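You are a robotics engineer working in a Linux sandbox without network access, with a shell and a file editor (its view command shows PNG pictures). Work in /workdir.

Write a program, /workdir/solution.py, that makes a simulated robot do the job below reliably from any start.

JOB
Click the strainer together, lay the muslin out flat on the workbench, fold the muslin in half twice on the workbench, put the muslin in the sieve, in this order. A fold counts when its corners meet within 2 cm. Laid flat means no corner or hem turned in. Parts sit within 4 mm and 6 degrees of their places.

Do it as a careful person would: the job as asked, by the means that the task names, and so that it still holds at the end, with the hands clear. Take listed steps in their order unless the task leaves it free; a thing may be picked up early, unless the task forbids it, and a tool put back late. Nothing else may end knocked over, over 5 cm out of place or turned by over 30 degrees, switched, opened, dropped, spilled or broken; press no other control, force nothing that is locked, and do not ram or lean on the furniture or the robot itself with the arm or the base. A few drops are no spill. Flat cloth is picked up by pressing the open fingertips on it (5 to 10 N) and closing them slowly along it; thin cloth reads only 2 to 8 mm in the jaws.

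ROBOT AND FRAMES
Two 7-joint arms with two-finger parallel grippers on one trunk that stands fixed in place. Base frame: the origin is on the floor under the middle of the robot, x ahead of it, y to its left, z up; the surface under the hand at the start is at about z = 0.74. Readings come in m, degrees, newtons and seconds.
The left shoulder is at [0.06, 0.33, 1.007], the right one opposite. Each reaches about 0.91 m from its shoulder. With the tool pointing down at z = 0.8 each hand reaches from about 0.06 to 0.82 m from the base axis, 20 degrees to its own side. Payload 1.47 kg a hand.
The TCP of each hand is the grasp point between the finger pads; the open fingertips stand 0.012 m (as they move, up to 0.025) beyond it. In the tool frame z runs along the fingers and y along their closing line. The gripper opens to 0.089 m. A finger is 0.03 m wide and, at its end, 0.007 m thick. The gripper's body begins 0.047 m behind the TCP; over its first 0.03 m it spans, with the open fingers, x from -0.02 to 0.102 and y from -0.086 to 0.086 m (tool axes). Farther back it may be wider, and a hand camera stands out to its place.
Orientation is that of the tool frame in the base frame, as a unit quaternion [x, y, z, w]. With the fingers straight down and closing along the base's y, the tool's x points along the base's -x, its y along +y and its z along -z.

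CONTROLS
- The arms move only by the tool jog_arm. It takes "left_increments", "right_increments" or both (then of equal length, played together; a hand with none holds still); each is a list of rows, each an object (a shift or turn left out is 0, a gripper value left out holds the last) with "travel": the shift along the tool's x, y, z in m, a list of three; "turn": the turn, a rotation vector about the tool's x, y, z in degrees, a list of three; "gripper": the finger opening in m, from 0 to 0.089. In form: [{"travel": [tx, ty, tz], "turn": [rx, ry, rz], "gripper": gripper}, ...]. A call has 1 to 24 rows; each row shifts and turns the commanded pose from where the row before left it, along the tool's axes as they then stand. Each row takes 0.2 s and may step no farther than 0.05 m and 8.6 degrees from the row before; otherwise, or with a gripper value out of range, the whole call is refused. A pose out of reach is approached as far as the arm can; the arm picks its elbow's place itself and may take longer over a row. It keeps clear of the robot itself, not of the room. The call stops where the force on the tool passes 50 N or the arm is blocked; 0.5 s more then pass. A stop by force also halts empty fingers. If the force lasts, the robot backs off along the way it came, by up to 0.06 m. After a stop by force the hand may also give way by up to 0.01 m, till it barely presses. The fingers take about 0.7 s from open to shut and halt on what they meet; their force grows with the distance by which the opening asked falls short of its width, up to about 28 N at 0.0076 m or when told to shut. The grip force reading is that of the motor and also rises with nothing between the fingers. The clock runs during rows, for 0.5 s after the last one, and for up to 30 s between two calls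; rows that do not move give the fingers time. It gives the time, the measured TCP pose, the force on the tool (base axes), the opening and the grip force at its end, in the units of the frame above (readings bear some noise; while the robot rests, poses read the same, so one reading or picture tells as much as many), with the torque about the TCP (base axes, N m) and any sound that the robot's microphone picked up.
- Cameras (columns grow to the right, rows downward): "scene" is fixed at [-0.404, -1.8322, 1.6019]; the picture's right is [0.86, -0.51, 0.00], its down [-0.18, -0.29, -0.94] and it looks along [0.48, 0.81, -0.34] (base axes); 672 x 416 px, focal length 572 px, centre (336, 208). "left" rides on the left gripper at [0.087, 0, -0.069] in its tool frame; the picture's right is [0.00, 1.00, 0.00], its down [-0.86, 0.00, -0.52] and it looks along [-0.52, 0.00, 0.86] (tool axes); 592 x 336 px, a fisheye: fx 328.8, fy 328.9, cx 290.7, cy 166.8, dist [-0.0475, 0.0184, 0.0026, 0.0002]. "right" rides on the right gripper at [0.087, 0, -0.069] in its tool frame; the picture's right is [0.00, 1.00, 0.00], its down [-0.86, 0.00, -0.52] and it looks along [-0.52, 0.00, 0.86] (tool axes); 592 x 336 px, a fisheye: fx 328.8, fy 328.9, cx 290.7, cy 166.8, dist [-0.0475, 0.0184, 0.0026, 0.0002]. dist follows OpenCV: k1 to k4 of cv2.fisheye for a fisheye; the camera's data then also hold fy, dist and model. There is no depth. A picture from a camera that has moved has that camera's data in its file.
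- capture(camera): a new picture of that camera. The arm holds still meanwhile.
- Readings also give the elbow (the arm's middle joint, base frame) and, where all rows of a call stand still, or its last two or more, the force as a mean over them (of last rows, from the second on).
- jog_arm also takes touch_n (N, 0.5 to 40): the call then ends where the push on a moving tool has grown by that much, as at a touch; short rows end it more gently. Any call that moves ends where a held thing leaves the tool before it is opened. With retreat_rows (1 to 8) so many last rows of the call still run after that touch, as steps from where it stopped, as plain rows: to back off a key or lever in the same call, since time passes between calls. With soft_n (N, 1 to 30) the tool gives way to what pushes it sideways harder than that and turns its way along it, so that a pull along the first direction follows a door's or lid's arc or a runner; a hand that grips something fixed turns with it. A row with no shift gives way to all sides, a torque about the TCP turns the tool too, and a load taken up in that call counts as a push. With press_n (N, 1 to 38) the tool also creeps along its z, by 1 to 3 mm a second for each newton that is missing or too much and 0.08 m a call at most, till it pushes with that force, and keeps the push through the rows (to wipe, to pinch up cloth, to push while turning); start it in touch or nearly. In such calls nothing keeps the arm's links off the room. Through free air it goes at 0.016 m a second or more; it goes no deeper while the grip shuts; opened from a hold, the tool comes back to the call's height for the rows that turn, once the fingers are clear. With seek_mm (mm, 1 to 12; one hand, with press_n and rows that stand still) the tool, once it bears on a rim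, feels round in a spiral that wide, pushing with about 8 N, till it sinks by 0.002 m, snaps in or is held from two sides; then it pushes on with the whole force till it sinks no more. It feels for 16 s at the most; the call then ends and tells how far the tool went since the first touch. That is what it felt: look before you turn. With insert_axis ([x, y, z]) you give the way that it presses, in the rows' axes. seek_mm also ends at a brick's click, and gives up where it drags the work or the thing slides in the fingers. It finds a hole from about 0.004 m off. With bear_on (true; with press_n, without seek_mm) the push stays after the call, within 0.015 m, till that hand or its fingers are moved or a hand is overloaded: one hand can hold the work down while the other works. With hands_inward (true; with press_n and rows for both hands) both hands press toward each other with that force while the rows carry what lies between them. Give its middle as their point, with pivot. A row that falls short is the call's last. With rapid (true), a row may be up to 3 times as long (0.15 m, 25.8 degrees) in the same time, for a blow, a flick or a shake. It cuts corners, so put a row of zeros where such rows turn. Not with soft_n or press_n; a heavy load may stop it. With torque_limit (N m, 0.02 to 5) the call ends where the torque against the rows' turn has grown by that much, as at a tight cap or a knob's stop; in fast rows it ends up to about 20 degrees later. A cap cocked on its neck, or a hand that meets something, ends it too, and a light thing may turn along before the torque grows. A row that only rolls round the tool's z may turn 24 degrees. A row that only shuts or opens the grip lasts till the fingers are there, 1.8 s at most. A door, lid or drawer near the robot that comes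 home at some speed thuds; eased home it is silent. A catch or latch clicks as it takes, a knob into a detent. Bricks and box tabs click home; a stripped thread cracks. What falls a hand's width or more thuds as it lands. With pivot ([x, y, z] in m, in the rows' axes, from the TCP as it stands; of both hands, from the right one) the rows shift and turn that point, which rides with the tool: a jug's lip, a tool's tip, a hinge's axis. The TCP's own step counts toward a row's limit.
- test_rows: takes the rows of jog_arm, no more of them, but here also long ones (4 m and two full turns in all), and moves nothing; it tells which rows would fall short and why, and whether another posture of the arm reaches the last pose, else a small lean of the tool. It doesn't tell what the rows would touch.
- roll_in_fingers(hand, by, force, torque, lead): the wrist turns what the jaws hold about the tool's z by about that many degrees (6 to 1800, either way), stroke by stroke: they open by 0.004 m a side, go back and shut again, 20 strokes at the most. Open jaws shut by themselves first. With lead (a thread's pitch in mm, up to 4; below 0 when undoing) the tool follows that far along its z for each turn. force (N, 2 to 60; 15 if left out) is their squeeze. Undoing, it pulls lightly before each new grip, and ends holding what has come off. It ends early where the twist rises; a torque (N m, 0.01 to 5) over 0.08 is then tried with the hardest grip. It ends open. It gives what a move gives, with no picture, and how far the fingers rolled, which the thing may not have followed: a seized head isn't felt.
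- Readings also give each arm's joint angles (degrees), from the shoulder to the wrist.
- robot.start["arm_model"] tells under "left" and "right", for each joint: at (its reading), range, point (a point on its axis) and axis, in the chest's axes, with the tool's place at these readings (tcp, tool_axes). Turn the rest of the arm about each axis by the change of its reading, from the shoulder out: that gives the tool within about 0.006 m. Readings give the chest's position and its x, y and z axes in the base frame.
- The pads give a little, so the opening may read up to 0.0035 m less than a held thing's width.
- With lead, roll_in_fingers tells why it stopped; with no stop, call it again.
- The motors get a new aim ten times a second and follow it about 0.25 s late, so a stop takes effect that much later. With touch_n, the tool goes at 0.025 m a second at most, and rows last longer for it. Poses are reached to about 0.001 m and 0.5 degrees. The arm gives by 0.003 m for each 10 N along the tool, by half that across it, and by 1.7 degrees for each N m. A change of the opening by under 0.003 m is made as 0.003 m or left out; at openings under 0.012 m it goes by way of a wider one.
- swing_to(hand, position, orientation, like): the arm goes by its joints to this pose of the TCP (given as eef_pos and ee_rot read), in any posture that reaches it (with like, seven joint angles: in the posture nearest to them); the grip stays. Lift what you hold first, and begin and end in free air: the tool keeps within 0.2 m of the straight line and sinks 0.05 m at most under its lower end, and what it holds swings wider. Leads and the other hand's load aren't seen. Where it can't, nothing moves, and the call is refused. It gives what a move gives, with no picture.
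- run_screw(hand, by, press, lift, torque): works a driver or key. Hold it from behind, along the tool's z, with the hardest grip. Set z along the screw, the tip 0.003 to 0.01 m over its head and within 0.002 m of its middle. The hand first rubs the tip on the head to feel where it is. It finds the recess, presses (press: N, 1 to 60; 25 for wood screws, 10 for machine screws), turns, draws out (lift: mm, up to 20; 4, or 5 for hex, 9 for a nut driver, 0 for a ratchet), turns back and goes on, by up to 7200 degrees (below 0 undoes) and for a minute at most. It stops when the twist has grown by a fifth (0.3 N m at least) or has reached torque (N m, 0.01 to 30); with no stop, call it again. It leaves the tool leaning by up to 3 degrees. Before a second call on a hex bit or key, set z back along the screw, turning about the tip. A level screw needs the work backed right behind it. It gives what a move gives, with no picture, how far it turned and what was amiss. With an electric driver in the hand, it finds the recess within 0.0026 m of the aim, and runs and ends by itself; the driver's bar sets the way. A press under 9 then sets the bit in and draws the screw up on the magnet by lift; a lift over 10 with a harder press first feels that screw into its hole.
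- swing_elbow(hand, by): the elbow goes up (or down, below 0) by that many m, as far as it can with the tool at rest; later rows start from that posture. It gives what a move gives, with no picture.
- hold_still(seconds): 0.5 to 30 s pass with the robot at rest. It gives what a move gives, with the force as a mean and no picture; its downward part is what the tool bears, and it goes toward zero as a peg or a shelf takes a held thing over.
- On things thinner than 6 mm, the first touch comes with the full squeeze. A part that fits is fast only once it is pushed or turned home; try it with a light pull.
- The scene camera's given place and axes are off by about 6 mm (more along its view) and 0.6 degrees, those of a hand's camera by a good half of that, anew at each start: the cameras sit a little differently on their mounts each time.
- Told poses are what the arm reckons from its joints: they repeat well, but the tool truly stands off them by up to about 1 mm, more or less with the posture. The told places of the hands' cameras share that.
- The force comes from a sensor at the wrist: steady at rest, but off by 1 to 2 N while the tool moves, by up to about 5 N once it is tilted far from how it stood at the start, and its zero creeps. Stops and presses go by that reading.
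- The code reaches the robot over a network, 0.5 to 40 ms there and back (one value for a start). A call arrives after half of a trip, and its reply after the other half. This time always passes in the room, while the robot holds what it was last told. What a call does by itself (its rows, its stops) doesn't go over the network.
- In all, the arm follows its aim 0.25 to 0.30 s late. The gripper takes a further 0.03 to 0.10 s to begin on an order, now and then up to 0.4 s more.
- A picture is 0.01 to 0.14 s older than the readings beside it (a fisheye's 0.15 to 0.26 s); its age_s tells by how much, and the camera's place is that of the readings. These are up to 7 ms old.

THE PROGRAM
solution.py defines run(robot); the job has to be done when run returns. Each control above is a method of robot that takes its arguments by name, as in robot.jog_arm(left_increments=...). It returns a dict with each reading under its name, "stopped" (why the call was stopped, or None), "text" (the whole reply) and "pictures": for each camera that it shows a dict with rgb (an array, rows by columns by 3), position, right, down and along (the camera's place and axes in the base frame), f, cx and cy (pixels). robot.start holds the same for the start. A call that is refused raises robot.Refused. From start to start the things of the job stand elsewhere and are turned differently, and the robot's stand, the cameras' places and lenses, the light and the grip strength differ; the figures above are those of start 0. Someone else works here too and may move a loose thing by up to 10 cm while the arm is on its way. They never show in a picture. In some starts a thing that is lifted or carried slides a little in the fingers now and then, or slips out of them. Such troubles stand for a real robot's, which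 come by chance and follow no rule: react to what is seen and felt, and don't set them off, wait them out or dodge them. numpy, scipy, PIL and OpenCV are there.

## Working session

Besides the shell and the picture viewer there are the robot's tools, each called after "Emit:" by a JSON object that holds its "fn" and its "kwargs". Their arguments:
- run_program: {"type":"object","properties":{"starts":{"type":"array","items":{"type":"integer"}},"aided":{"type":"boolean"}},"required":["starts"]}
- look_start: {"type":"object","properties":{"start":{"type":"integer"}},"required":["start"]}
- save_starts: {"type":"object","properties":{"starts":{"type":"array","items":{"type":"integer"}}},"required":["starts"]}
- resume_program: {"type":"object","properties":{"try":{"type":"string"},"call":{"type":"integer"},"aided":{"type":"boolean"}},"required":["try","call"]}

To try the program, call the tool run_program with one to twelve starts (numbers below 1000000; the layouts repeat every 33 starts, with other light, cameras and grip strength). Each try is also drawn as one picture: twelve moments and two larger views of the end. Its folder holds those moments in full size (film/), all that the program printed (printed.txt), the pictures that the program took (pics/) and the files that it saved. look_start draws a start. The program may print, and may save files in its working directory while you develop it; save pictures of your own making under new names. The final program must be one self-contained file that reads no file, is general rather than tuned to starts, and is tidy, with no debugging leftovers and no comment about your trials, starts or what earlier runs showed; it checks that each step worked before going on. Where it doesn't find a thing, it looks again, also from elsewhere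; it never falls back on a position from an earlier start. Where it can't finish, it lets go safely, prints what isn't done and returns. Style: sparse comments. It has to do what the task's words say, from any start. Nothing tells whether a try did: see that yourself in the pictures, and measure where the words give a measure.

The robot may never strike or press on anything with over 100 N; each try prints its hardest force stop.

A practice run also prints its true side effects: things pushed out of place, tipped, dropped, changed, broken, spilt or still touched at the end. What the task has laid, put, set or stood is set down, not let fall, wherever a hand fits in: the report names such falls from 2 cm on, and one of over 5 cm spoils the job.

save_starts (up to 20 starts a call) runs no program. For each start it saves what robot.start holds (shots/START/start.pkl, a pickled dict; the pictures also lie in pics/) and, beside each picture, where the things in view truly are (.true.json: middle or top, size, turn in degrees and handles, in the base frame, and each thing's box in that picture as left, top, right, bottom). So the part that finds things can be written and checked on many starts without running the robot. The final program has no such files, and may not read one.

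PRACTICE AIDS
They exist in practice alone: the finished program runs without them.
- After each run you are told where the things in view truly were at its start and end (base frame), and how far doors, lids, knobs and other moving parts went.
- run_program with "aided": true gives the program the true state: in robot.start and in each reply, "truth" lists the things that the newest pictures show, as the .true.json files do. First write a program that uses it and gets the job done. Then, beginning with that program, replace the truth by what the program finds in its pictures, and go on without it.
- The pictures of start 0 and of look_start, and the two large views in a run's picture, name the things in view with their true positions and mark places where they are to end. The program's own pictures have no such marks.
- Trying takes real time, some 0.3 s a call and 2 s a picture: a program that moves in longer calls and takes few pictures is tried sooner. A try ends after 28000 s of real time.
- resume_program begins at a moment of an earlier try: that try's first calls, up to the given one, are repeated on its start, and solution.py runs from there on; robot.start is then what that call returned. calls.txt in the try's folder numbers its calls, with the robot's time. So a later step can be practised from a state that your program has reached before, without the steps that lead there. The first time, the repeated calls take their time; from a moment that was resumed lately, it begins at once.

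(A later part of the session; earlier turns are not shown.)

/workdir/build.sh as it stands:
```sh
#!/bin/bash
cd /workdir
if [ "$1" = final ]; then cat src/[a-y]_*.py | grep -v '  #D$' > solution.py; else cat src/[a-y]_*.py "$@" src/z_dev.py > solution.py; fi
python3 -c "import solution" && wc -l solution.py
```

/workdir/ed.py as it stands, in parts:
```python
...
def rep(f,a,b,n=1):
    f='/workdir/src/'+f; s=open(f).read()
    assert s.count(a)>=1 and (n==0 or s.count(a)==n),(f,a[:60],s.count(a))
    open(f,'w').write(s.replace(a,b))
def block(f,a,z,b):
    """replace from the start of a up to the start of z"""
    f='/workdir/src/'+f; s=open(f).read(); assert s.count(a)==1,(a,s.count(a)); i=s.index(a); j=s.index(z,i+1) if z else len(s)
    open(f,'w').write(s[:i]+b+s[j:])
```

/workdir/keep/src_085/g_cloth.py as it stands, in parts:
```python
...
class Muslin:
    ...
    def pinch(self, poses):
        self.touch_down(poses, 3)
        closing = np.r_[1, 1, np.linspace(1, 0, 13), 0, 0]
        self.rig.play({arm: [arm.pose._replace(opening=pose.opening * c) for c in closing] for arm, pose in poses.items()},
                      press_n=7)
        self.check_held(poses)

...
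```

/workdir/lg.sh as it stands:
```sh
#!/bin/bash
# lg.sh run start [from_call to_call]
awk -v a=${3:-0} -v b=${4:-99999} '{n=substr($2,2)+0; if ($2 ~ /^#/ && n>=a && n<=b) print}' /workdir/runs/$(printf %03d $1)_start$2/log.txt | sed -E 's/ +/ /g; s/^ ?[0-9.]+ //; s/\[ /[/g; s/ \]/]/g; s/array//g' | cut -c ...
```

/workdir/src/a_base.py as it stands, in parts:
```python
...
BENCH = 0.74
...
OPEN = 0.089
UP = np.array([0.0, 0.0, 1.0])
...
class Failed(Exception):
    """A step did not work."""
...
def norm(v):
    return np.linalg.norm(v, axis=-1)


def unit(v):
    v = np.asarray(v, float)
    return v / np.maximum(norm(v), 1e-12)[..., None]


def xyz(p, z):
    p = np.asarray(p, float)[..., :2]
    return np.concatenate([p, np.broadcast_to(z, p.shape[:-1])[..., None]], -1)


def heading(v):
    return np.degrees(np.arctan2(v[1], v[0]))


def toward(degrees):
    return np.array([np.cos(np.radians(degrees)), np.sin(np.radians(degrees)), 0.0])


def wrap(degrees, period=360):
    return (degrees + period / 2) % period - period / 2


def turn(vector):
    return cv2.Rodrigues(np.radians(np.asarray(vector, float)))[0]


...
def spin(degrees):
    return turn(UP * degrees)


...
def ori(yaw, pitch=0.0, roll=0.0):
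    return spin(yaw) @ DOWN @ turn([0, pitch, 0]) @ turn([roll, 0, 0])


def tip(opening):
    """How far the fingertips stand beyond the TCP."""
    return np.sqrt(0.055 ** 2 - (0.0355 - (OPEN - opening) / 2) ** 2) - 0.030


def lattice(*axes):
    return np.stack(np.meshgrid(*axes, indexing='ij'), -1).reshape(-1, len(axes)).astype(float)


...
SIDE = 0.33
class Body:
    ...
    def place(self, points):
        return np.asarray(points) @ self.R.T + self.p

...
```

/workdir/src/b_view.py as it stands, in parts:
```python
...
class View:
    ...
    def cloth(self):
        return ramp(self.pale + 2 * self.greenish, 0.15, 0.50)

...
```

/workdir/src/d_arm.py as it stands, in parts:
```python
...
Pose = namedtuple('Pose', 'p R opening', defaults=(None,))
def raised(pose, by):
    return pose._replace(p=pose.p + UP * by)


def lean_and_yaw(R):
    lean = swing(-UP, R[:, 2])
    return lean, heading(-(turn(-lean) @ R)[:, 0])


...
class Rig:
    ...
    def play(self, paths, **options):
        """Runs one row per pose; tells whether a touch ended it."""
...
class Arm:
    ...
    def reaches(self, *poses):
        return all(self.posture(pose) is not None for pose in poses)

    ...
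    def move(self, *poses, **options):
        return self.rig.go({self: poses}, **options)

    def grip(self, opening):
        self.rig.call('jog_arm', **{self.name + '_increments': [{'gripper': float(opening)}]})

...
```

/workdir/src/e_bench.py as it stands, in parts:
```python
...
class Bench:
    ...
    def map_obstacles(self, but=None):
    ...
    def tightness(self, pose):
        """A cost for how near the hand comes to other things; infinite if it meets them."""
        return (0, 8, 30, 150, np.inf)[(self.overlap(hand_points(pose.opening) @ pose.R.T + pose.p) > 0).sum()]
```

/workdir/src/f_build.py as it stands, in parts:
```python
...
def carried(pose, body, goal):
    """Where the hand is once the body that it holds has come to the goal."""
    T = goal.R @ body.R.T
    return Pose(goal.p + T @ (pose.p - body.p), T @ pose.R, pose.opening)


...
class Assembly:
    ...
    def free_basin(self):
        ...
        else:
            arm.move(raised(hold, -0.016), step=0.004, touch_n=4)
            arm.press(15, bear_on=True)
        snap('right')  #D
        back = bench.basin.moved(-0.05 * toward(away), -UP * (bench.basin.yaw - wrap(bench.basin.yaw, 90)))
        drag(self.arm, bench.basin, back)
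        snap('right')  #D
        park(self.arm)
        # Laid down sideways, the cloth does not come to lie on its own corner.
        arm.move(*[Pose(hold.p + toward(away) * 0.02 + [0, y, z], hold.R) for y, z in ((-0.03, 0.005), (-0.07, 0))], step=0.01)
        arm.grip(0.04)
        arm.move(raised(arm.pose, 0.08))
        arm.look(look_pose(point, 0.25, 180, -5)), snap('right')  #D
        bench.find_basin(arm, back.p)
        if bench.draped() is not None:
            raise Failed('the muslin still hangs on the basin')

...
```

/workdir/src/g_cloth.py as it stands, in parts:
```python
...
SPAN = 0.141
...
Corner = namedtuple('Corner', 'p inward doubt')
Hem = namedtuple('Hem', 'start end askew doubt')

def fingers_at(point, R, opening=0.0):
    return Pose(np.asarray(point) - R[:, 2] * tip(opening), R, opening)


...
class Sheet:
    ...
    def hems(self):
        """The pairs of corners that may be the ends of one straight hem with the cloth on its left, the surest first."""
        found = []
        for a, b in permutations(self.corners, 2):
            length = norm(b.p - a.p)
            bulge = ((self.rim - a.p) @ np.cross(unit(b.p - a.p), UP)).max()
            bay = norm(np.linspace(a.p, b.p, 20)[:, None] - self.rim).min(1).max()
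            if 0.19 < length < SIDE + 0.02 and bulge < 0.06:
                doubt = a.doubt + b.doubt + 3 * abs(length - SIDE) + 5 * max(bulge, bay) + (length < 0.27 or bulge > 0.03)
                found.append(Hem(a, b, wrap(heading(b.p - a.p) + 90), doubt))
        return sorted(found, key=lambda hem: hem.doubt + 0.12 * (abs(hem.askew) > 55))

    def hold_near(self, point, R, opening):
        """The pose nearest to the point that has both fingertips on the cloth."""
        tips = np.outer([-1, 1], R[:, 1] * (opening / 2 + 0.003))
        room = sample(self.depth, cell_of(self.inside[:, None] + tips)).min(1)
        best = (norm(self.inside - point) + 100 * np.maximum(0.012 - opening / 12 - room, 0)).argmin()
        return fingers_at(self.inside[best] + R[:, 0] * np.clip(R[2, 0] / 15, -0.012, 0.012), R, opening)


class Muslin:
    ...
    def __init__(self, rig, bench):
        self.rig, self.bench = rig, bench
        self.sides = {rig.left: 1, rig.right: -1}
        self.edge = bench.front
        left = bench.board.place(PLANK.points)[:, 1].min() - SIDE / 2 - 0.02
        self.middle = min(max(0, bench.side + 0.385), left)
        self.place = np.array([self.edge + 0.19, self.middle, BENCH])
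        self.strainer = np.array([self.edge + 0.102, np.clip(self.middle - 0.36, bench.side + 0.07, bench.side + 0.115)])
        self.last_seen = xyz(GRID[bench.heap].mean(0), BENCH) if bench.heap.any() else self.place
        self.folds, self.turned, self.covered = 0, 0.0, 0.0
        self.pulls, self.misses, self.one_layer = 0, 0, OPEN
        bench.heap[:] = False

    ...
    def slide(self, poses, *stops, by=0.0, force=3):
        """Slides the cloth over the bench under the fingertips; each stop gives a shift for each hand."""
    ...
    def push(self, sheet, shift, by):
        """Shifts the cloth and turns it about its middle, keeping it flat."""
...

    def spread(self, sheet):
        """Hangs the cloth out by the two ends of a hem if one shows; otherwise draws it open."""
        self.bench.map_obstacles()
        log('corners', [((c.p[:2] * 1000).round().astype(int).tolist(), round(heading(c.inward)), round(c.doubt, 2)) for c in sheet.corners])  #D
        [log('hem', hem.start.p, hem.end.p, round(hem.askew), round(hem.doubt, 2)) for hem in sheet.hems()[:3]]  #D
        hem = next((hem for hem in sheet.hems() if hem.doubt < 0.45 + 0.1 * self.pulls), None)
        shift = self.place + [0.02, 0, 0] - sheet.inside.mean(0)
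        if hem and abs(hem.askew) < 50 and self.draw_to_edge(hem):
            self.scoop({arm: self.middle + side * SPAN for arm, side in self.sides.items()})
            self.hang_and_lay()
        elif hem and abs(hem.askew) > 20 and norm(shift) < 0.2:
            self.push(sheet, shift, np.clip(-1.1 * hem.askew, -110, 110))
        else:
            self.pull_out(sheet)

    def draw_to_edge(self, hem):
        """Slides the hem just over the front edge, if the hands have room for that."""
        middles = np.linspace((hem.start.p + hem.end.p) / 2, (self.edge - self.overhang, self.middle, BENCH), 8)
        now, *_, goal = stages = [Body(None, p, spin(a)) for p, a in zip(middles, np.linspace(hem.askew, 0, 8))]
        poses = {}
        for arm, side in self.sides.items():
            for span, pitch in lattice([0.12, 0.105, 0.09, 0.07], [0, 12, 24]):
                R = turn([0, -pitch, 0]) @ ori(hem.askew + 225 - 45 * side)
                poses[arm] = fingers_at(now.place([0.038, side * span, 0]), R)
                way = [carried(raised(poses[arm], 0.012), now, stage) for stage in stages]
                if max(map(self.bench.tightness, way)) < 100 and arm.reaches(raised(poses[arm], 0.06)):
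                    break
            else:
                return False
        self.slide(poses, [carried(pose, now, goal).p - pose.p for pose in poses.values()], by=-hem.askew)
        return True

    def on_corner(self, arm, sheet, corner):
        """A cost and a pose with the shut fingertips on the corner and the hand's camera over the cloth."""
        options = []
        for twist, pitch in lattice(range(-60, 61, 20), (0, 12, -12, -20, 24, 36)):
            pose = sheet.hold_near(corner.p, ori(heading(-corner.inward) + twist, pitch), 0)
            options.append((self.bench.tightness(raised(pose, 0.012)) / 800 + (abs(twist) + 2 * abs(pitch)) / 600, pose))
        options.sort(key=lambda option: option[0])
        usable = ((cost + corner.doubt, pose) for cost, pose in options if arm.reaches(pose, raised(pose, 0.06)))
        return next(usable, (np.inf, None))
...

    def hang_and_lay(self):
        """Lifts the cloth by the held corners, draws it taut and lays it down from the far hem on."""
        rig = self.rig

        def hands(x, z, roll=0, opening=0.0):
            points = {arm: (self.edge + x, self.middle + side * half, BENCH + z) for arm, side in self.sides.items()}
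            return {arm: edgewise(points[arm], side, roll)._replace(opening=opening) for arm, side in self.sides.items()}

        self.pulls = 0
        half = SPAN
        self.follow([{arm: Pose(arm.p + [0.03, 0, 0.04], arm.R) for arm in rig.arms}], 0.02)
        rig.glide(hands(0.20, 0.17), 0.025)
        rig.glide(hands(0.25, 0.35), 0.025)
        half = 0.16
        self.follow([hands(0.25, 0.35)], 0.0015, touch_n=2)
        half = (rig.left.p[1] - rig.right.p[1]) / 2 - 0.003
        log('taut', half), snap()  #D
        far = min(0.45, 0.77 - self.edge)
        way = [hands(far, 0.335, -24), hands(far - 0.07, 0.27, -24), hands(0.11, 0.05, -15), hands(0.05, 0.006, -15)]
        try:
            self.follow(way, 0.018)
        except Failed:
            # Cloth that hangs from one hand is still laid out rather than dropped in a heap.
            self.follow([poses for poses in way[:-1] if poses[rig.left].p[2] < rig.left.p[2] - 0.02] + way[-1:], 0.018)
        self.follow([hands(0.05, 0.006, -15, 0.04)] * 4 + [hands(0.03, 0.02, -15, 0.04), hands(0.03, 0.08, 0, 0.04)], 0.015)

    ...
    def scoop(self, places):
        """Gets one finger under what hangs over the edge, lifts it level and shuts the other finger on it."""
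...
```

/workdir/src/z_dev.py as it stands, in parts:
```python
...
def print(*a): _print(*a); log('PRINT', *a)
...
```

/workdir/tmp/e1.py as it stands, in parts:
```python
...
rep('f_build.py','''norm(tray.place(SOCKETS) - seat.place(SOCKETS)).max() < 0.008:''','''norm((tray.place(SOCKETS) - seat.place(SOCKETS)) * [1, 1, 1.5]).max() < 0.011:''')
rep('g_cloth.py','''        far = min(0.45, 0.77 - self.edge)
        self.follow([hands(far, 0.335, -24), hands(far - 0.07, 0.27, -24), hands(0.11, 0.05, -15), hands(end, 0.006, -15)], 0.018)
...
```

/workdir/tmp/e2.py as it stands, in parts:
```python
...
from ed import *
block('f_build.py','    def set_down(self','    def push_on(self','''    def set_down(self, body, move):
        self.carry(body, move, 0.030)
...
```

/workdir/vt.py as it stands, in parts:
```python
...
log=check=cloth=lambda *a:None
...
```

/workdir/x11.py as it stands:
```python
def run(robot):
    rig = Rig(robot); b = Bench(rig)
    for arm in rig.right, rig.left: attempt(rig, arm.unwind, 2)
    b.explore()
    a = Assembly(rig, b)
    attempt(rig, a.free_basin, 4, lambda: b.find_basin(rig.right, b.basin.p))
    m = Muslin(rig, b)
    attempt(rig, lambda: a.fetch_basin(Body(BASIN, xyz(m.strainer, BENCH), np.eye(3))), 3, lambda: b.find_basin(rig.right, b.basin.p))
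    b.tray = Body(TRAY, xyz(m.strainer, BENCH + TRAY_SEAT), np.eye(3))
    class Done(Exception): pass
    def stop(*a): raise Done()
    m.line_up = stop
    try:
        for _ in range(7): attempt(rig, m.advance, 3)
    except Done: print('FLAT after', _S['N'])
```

View /workdir/tmp/a.png

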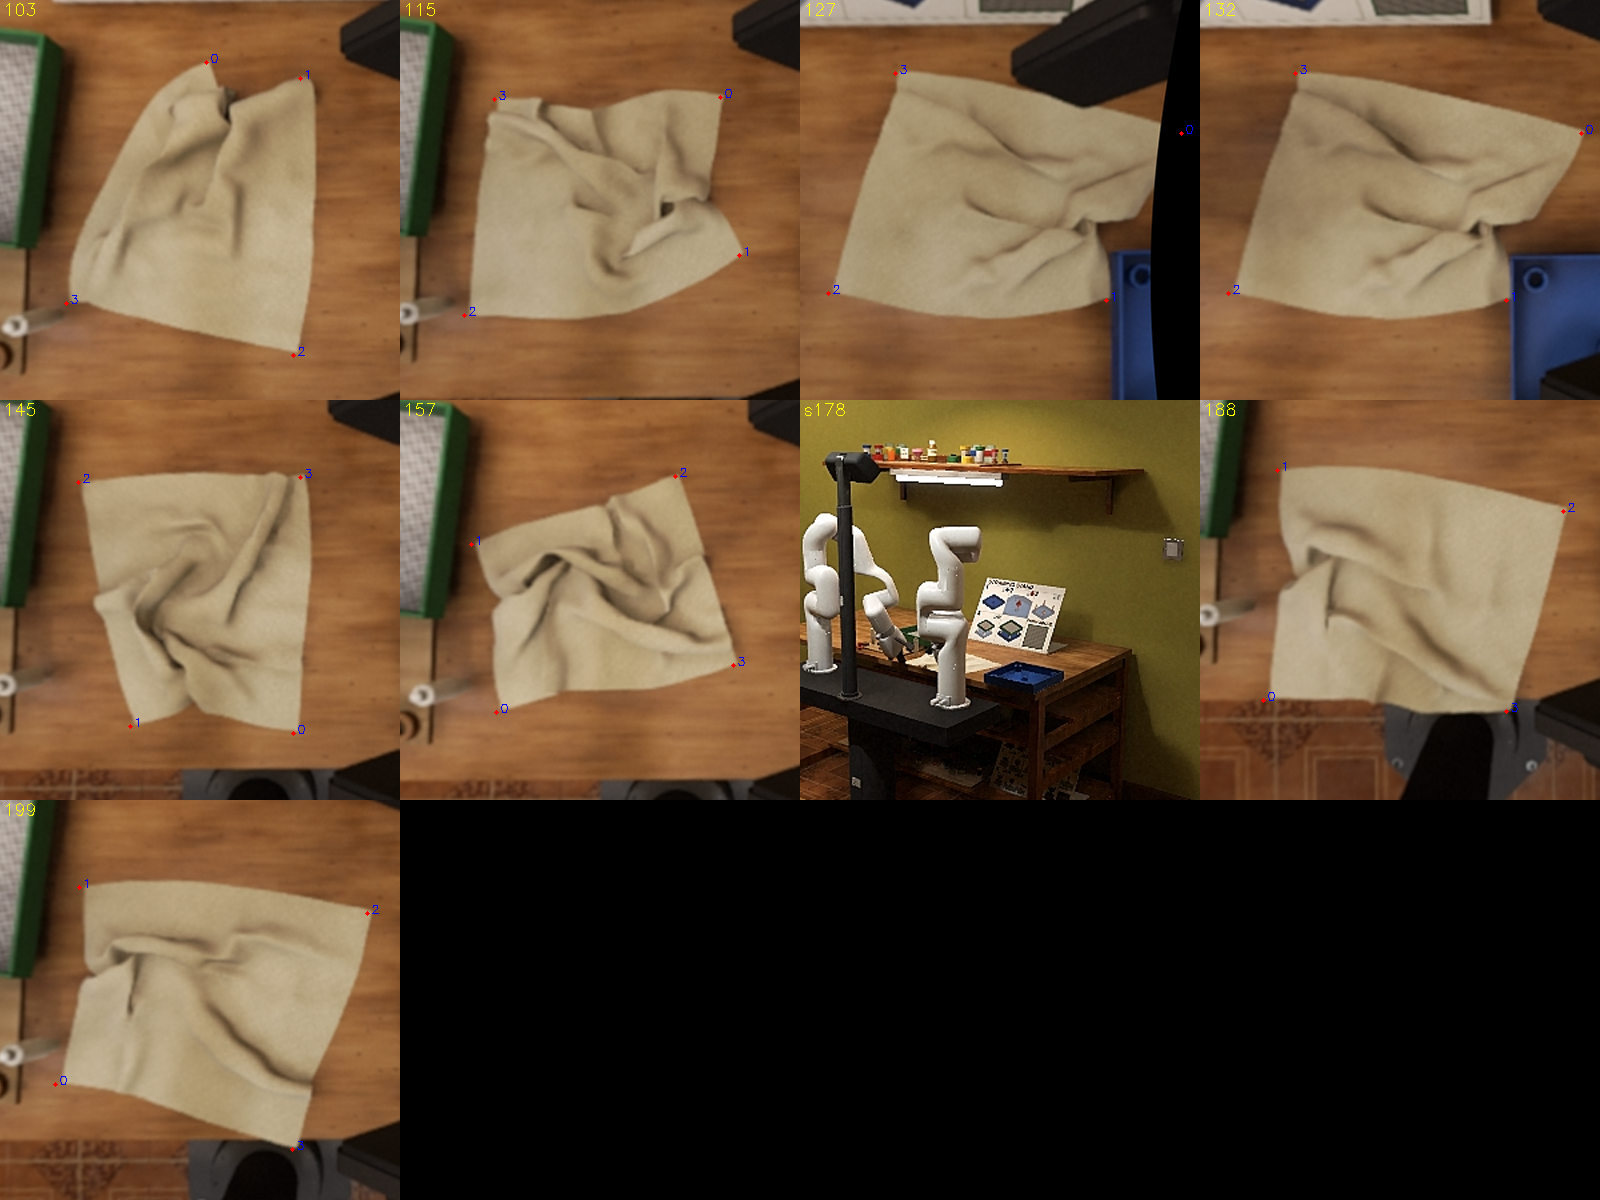

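```bash
cd /workdir && grep -n 'SIDE\b' src/a_base.py; grep -n -A4 'def tip' src/*.py; cat t30.py | head -30; cat > t40.py <<'E'
import glob,re,numpy as np
for d in sorted(glob.glob('runs/08[2-8]_start*/log.txt')):
    L=open(d).read().split('\n'); out=[]; prev=None
    for l in L:
        if ' hem [' in l:
            n=l.split('#')[1].split()[0]
            if n!=prev:
                v=[float(x) for x in re.findall(r'-?\d+\.?\d*',l.split('hem')[1])]
                out.append('%3.0f/%d/%.2f'%(1000*np.hypot(v[0]-v[3],v[1]-v[4]),v[6],v[7]))
            prev=n
    print(d[5:-8].replace('start',''),' '.join(out[:4]),end=' | ')
E
python3 t40.py; W=200 ./lg.sh 88 1125 | grep -B6 -A1 'passed its limit' | cut -c1-200 | tail -12
```

```text
119:SIDE = 0.33
src/a_base.py:80:def tip(opening):
src/a_base.py-81-    """How far the fingertips stand beyond the TCP."""
src/a_base.py-82-    return np.sqrt(0.055 ** 2 - (0.0355 - (OPEN - opening) / 2) ** 2) - 0.030
src/a_base.py-83-
src/a_base.py-84-
from vt import *
import sys
D=pickle.load(open('tmp/set.pkl','rb'))
def pic(d,extra=None,P=230):
    s=Sheet(d['mask']); im=np.exp(np.nan_to_num(np.float32(d['tone'][1]),nan=2)); im=im/np.percentile(im[d['mask']],90)*220
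    im=np.dstack([np.uint8(np.clip(im,0,255))]*3); im[~d['mask']]//=2
    if extra: extra(im,s,d)
    for q in d['corners']: cv2.circle(im,tuple(cell_of(q).round().astype(int).tolist()),2,(0,0,255),-1)
    c=cell_of(s.p); im=cv2.getRectSubPix(im,(P,P),(float(c[0]),float(c[1])))[::-1,::-1]
    im=np.ascontiguousarray(im); cv2.putText(im,d['name'],(2,10),0,0.35,(0,255,255),1); return im
def sheetof(ims,W=8):
    while len(ims)%W: ims.append(ims[0]*0)
    cv2.imwrite('tmp/a.png',np.vstack([np.hstack(ims[i:i+W]) for i in range(0,len(ims),W)]))
def pt(p): return tuple(cell_of(p).round().astype(int).tolist())
def hems(im,s,d):
    for h in s.hems()[:2][::-1]:
        if h.doubt<1: cv2.line(im,pt(h.start.p),pt(h.end.p),(0,255,0) if h.doubt<0.45 else (255,100,0),1)
if __name__=='__main__':
    S=[d for d in D if d['corners'][:,1].max()>-0.1 or d['corners'][0,0]-d['front']<0.46]
    print(len(S)); sheetof([pic(d,hems) for d in S[int(sys.argv[1])::int(sys.argv[2])][:48]])
082_168  | 082_184  | 082_19  | 082_3  | 083_168  | 083_184  | 083_19 327/-131/0.19 | 083_3 335/-4/0.17 | 083_36  | 083_52  | 084_168 268/29/1.61 330/-6/0.20 | 084_184 217/25/1.64 328/2/0.16 326/-18/0.19 | 084_201 279/23/1.61 332/-3/0.17 | 084_205 250/31/1.67 327/-4/0.21 | 084_211 255/31/1.63 328/-2/0.18 | 084_217 220/21/1.65 336/-5/0.17 | 084_36 266/28/1.62 330/-6/0.18 | 084_52 218/31/1.74 322/87/0.31 227/174/2.16 222/-1/1.98 | 086_1002  | 086_1012 253/31/1.71 332/0/0.22 326/-31/0.25 | 086_1013 233/160/1.62 326/-1/0.21 | 086_1014 250/31/1.71 335/3/0.18 | 086_1015 251/31/1.73 328/-1/0.25 | 086_1016 250/31/1.70 326/-2/0.23 | 086_1017 253/31/1.68 332/0/0.20 | 086_1018 254/32/1.73 327/-4/0.26 | 086_1019 210/-92/1.64 328/-2/0.20 | 086_1020 253/31/1.68 331/-7/0.24 | 086_1021 257/30/1.70 329/-3/0.18 | 086_1022 254/31/1.67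 330/3/0.18 | 087_1002 255/32/1.71 331/4/0.20 | 087_1023 214/-87/1.61 330/-5/0.27 | 087_1024 260/31/1.65 331/-3/0.21 | 087_1025 254/31/1.60 331/4/0.12 | 087_1026 252/30/1.63 323/-4/0.19 | 087_1027 250/31/1.69 331/-4/0.21 | 087_1028 255/32/1.69 330/-5/0.23 | 087_1029 251/33/1.66 332/2/0.18 | 087_1030 247/31/1.66 327/-5/0.23 | 087_1031 248/31/1.63 328/-3/0.20 | 087_1032 250/31/1.62 332/-1/0.17 | 087_1035 255/32/1.68 330/-2/0.24 | 088_1042 214/27/1.77 326/74/0.22 307/71/0.19 262/68/1.40 | 088_1059 268/27/1.57 330/-5/0.17 | 088_1075 215/18/1.71 334/0/0.17 | 088_1092 240/-91/1.41 330/-2/0.14 | 088_1108 203/30/1.75 316/73/0.30 | 088_1125 256/151/1.76 314/99/0.27 313/-4/0.74 330/2/0.45 | 088_1141 231/21/1.69 324/87/0.18 305/85/0.25 330/95/0.18 | 088_1158 241/157/1.72 324/-2/0.26 | #496 !! ['stopped in row 2 (right hand): the force on the tool passed its limit at 50 N (the readings are from after the stop) (hand on the other arm); the comm']
#497 . l [0.2932 0.0902 0.9262] [52 -24 -8 147 1 57 -20] F [2.2, 2.3, 0.5] g 0.0399 0.1 
--
#548 . l [0.6671 -0.0588 0.8007] [33 73 -3 29 4 78 -156] F [-1.7, -0.7, 0.2] g 0.0021 5.4 
#548 . r [0.469 -0.0918 0.8017] [-14 22 45 127 -25 40 -6] F [2.1, 0.6, -0.3] g 0.0035 5.9 
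#549 . l [0.5337 0.0926 0.936] [51 16 -27 103 7 65 -46] F [17.9, -16.9, -1.0] g 0.0021 5.4 
#549 . r [0.5188 -0.0823 0.9351] [-19 17 53 109 -18 61 -34] F [-18.1, 16.9, 0.9] g 0.0028 4.7 
#550 . l [0.5609 0.0962 1.0578] [46 21 -27 76 9 89 -47] F [0.6, 0.4, 2.0] g 0.0021 5.1 
#550 . r [0.5525 -0.0818 1.0564] [-15 20 54 86 -21 81 -40] F [-0.8, 0.1, 0.5] g 0.0028 4.4 
#550 !! ['stopped in row 7 (right hand): the force on the tool passed its limit at 54 N (the readings are from after the stop) (hand on the other arm); the comm']
#550 PRINT trying again: stopped in row 7 (right hand): the force on the tool passed its limit at 54 N (the readings are from after the stop) (hand on the other arm); the commanded pose is now the mea
#551 . l [0.3697 0.4313 0.9891] [24 -38 -35 140 -21 72 0] F [0.7, -0.3, 0.4] g 0.0889 0.0 
```

```bash
cd /workdir && cp -r src keep/src_091 && cat > e40.py <<'E'
from ed import *
G='g_cloth.py'
rep(G,"Hem = namedtuple('Hem', 'start end askew doubt')","Hem = namedtuple('Hem', 'middle length askew doubt flaw')")
rep(G,"""            if 0.19 < length < SIDE + 0.02 and bulge < 0.06:
                doubt = a.doubt + b.doubt + 3 * abs(length - SIDE) + 5 * max(bulge, bay) + (length < 0.27 or bulge > 0.03)
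                found.append(Hem(a, b, wrap(heading(b.p - a.p) + 90), doubt))
""","""            if 0.22 < length < SIDE + 0.02 and bulge < 0.06:
                doubt = a.doubt + b.doubt + 3 * abs(length - SIDE) + 5 * max(bulge, bay)
                found.append(Hem((a.p + b.p) / 2, length, wrap(heading(b.p - a.p) + 90), doubt, max(bulge, SIDE - length)))
""")
rep(G,"ends of one straight hem with","ends of one hem with")
rep(G,"self.pulls, self.misses, self.one_layer = 0, 0, OPEN","self.pulls, self.stretched, self.misses, self.one_layer = 0, False, 0, OPEN")
block(G,"    def spread(self, sheet):","    def hang_and_lay(self):",'''    def spread(self, sheet):
        """Hangs the cloth out by a straight hem; till one lies in front, it stretches, turns or draws the cloth open."""
        self.bench.map_obstacles()
        log('corners', [((c.p[:2] * 1000).round().astype(int).tolist(), round(heading(c.inward)), round(c.doubt, 2)) for c in sheet.corners])  #D
        [log('hem', hem.middle, round(hem.length, 3), round(hem.askew), round(hem.doubt, 2), round(hem.flaw, 3)) for hem in sheet.hems()[:3]]  #D
        shift = self.place + [0.02, 0, 0] - sheet.inside.mean(0)
        straight = 0.017 + 0.004 * self.pulls
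        hem = next((hem for hem in sheet.hems() if hem.flaw < straight or not self.stretched), None)
        self.pulls, self.stretched = self.pulls + 1, False
        if not hem or hem.doubt > 0.55 + 0.04 * self.pulls or norm(shift) > 0.2:
            self.pull_out(sheet)
        elif hem.flaw < straight and self.draw(sheet, hem, self.edge - self.overhang, 0.038):
            self.scoop({arm: self.middle + side * SPAN for arm, side in self.sides.items()})
            self.hang_and_lay()
        elif hem.flaw >= straight and self.draw(sheet, hem, self.edge + 0.05, 0.014):
            self.stretched = True
        elif abs(hem.askew) > 20:
            self.push(sheet, shift, np.clip(-hem.askew, -100, 100))
        else:
            self.pull_out(sheet)

    def draw(self, sheet, hem, x, inset):
        """Stretches the hem and slides it to this x, with the fingertips so far inside it, if the hands have room for that."""
        if abs(hem.askew) > 50:
            return False
        middles = np.linspace(hem.middle, (x, self.middle, BENCH), 8)
        now, *_, goal = stages = [Body(None, p, spin(a)) for p, a in zip(middles, np.linspace(hem.askew, 0, 8))]
        poses, shifts = {}, []
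        for arm, side in self.sides.items():
            for span, pitch in lattice(np.linspace(max(hem.length / 2 - 1.1 * inset, 0.095), 0.095, 3), [0, 12, 24]):
                R = turn([0, -pitch, 0]) @ ori(hem.askew + (270 if side * span < -0.118 else 180))
                poses[arm] = sheet.hold_near(now.place([inset, side * span, 0]), R, 0)
                way = [carried(raised(poses[arm], 0.012), now, stage) for stage in stages]
                if max(map(self.bench.tightness, way)) < 100 and arm.reaches(raised(poses[arm], 0.06)):
                    break
            else:
                return False
            shifts.append(carried(poses[arm], now, goal).p - poses[arm].p + [0, side * max(0, SIDE - hem.length) / 2, 0])
        self.slide(poses, shifts, by=-hem.askew)
        return True

    def on_corner(self, arm, sheet, corner, goal):
        """A cost and a pose with the shut fingertips on the corner and the hand's camera over the cloth."""
        options = []
        for twist, pitch in lattice(range(-60, 61, 20), (0, 12, -12, -20, 24, 36)):
            pose = sheet.hold_near(corner.p, ori(heading(-corner.inward) + twist, pitch), 0)
            options.append((self.bench.tightness(raised(pose, 0.012)) / 800 + (abs(twist) + 2 * abs(pitch)) / 600, pose))
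        options.sort(key=lambda option: option[0])
        return next(((cost, pose) for cost, pose in options
                     if arm.reaches(pose, raised(pose, 0.06), fingers_at(goal, pose.R))), (np.inf, None))

    def pull_out(self, sheet):
        """Draws the cloth by one corner across the bench, round the strainer."""
        goals = [self.place + [-0.05, 0.14, 0], self.place + [-0.05, -0.14, 0], xyz(self.strainer + [0.24, 0.04], BENCH)]
        options = [(np.inf, None, None, None)]
        for corner, (arm, side), goal in product(sheet.corners, self.sides.items(), goals):
            if norm(goal - corner.p) > 0.1 and min(side * corner.p[1], side * goal[1]) > -0.19:
                cost, pose = self.on_corner(arm, sheet, corner, goal)
                ahead = unit(goal - sheet.p) @ unit(corner.p - sheet.p)
                options.append((cost + corner.doubt + 1.5 * corner.p[0] - 0.5 * ahead - norm(goal - sheet.p), arm, pose, goal))
        cost, arm, pose, goal = min(options, key=lambda option: option[0])
        if cost == np.inf:
            raise Failed('no corner of the muslin can be reached')
        right, left = sorted([pose.p, goal], key=lambda p: p[1])
        clear = np.array([right[0], self.strainer[1] + 0.21, BENCH])
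        stops = [clear, goal] if right[1] < clear[1] < left[1] else [goal]
        log('pull', arm.name, pose.p, lean_and_yaw(pose.R), goal, round(cost, 2), np.sort([o[0] for o in options])[:5].round(2))  #D
        self.slide({arm: pose}, *[[xyz(stop - pose.p, 0)] for stop in stops], force=5)

''')
F='f_build.py'
rep(F,"""        # Laid down sideways, the cloth does not come to lie on its own corner.
        arm.move(*[Pose(hold.p + toward(away) * 0.02 + [0, y, z], hold.R) for y, z in ((-0.03, 0.005), (-0.07, 0))], step=0.01)
        arm.grip(0.04)
""","""        # Laid down sideways, the cloth does not come to lie on its own corner; the opening fingers then smooth out the pinch.
        spot = xyz(point + toward(away) * 0.052 + [0, -0.06, 0], BENCH)
        arm.move(fingers_at(spot + [0, 0.035, 0.017], hold.R), fingers_at(spot + UP * 0.012, hold.R), step=0.01)
        arm.move(fingers_at(spot - UP * 0.004, hold.R), step=0.003, touch_n=3)
        spot = arm.p + arm.R[:, 2] * tip(0)
        self.rig.play({arm: [fingers_at(spot + [0, 0.4 * opening, 0], hold.R, opening)
                             for opening in np.r_[np.linspace(0.013, 0.065, 10), 0.065, 0.065]]}, press_n=4)
""")
E
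python3 e40.py; cat ed.py; grep -n 'def hang_and_lay' src/g_cloth.py; sed -i 's/^    m = Muslin(rig, b)$/    m = Muslin(rig, b)\n    if b.side < -0.48: m.middle -= 0.05; m.place[1] -= 0.05; m.strainer[1] -= 0.02/' x11.py; ./build.sh x11.py; grep -h "^ *[0-9.]* #[0-9]* front" runs/091_start{1174,1125}/log.txt; grep -h -o "middle.*" src/g_cloth.py | head -2
```

```text
import sys
def rep(f,a,b,n=1):
    f='/workdir/src/'+f; s=open(f).read()
    assert s.count(a)>=1 and (n==0 or s.count(a)==n),(f,a[:60],s.count(a))
    open(f,'w').write(s.replace(a,b))
def block(f,a,z,b):
    """replace from the start of a up to the start of z"""
    f='/workdir/src/'+f; s=open(f).read(); assert s.count(a)==1,(a,s.count(a)); i=s.index(a); j=s.index(z,i+1) if z else len(s)
    open(f,'w').write(s[:i]+b+s[j:])
308:    def hang_and_lay(self):
1980 solution.py
  52.9 #38 front 0.3311217253512658 side -0.49829207370702266 board [0.5607 0.3235 0.74  ] -2.5905519718656236
  54.1 #38 front 0.33020478926832203 side -0.44768504164479883 board [0.5751 0.3525 0.74  ] -3.9593002905273216
middle length askew doubt flaw')
middle of the far (1) or near (-1) hem, or its point at this y."""
```

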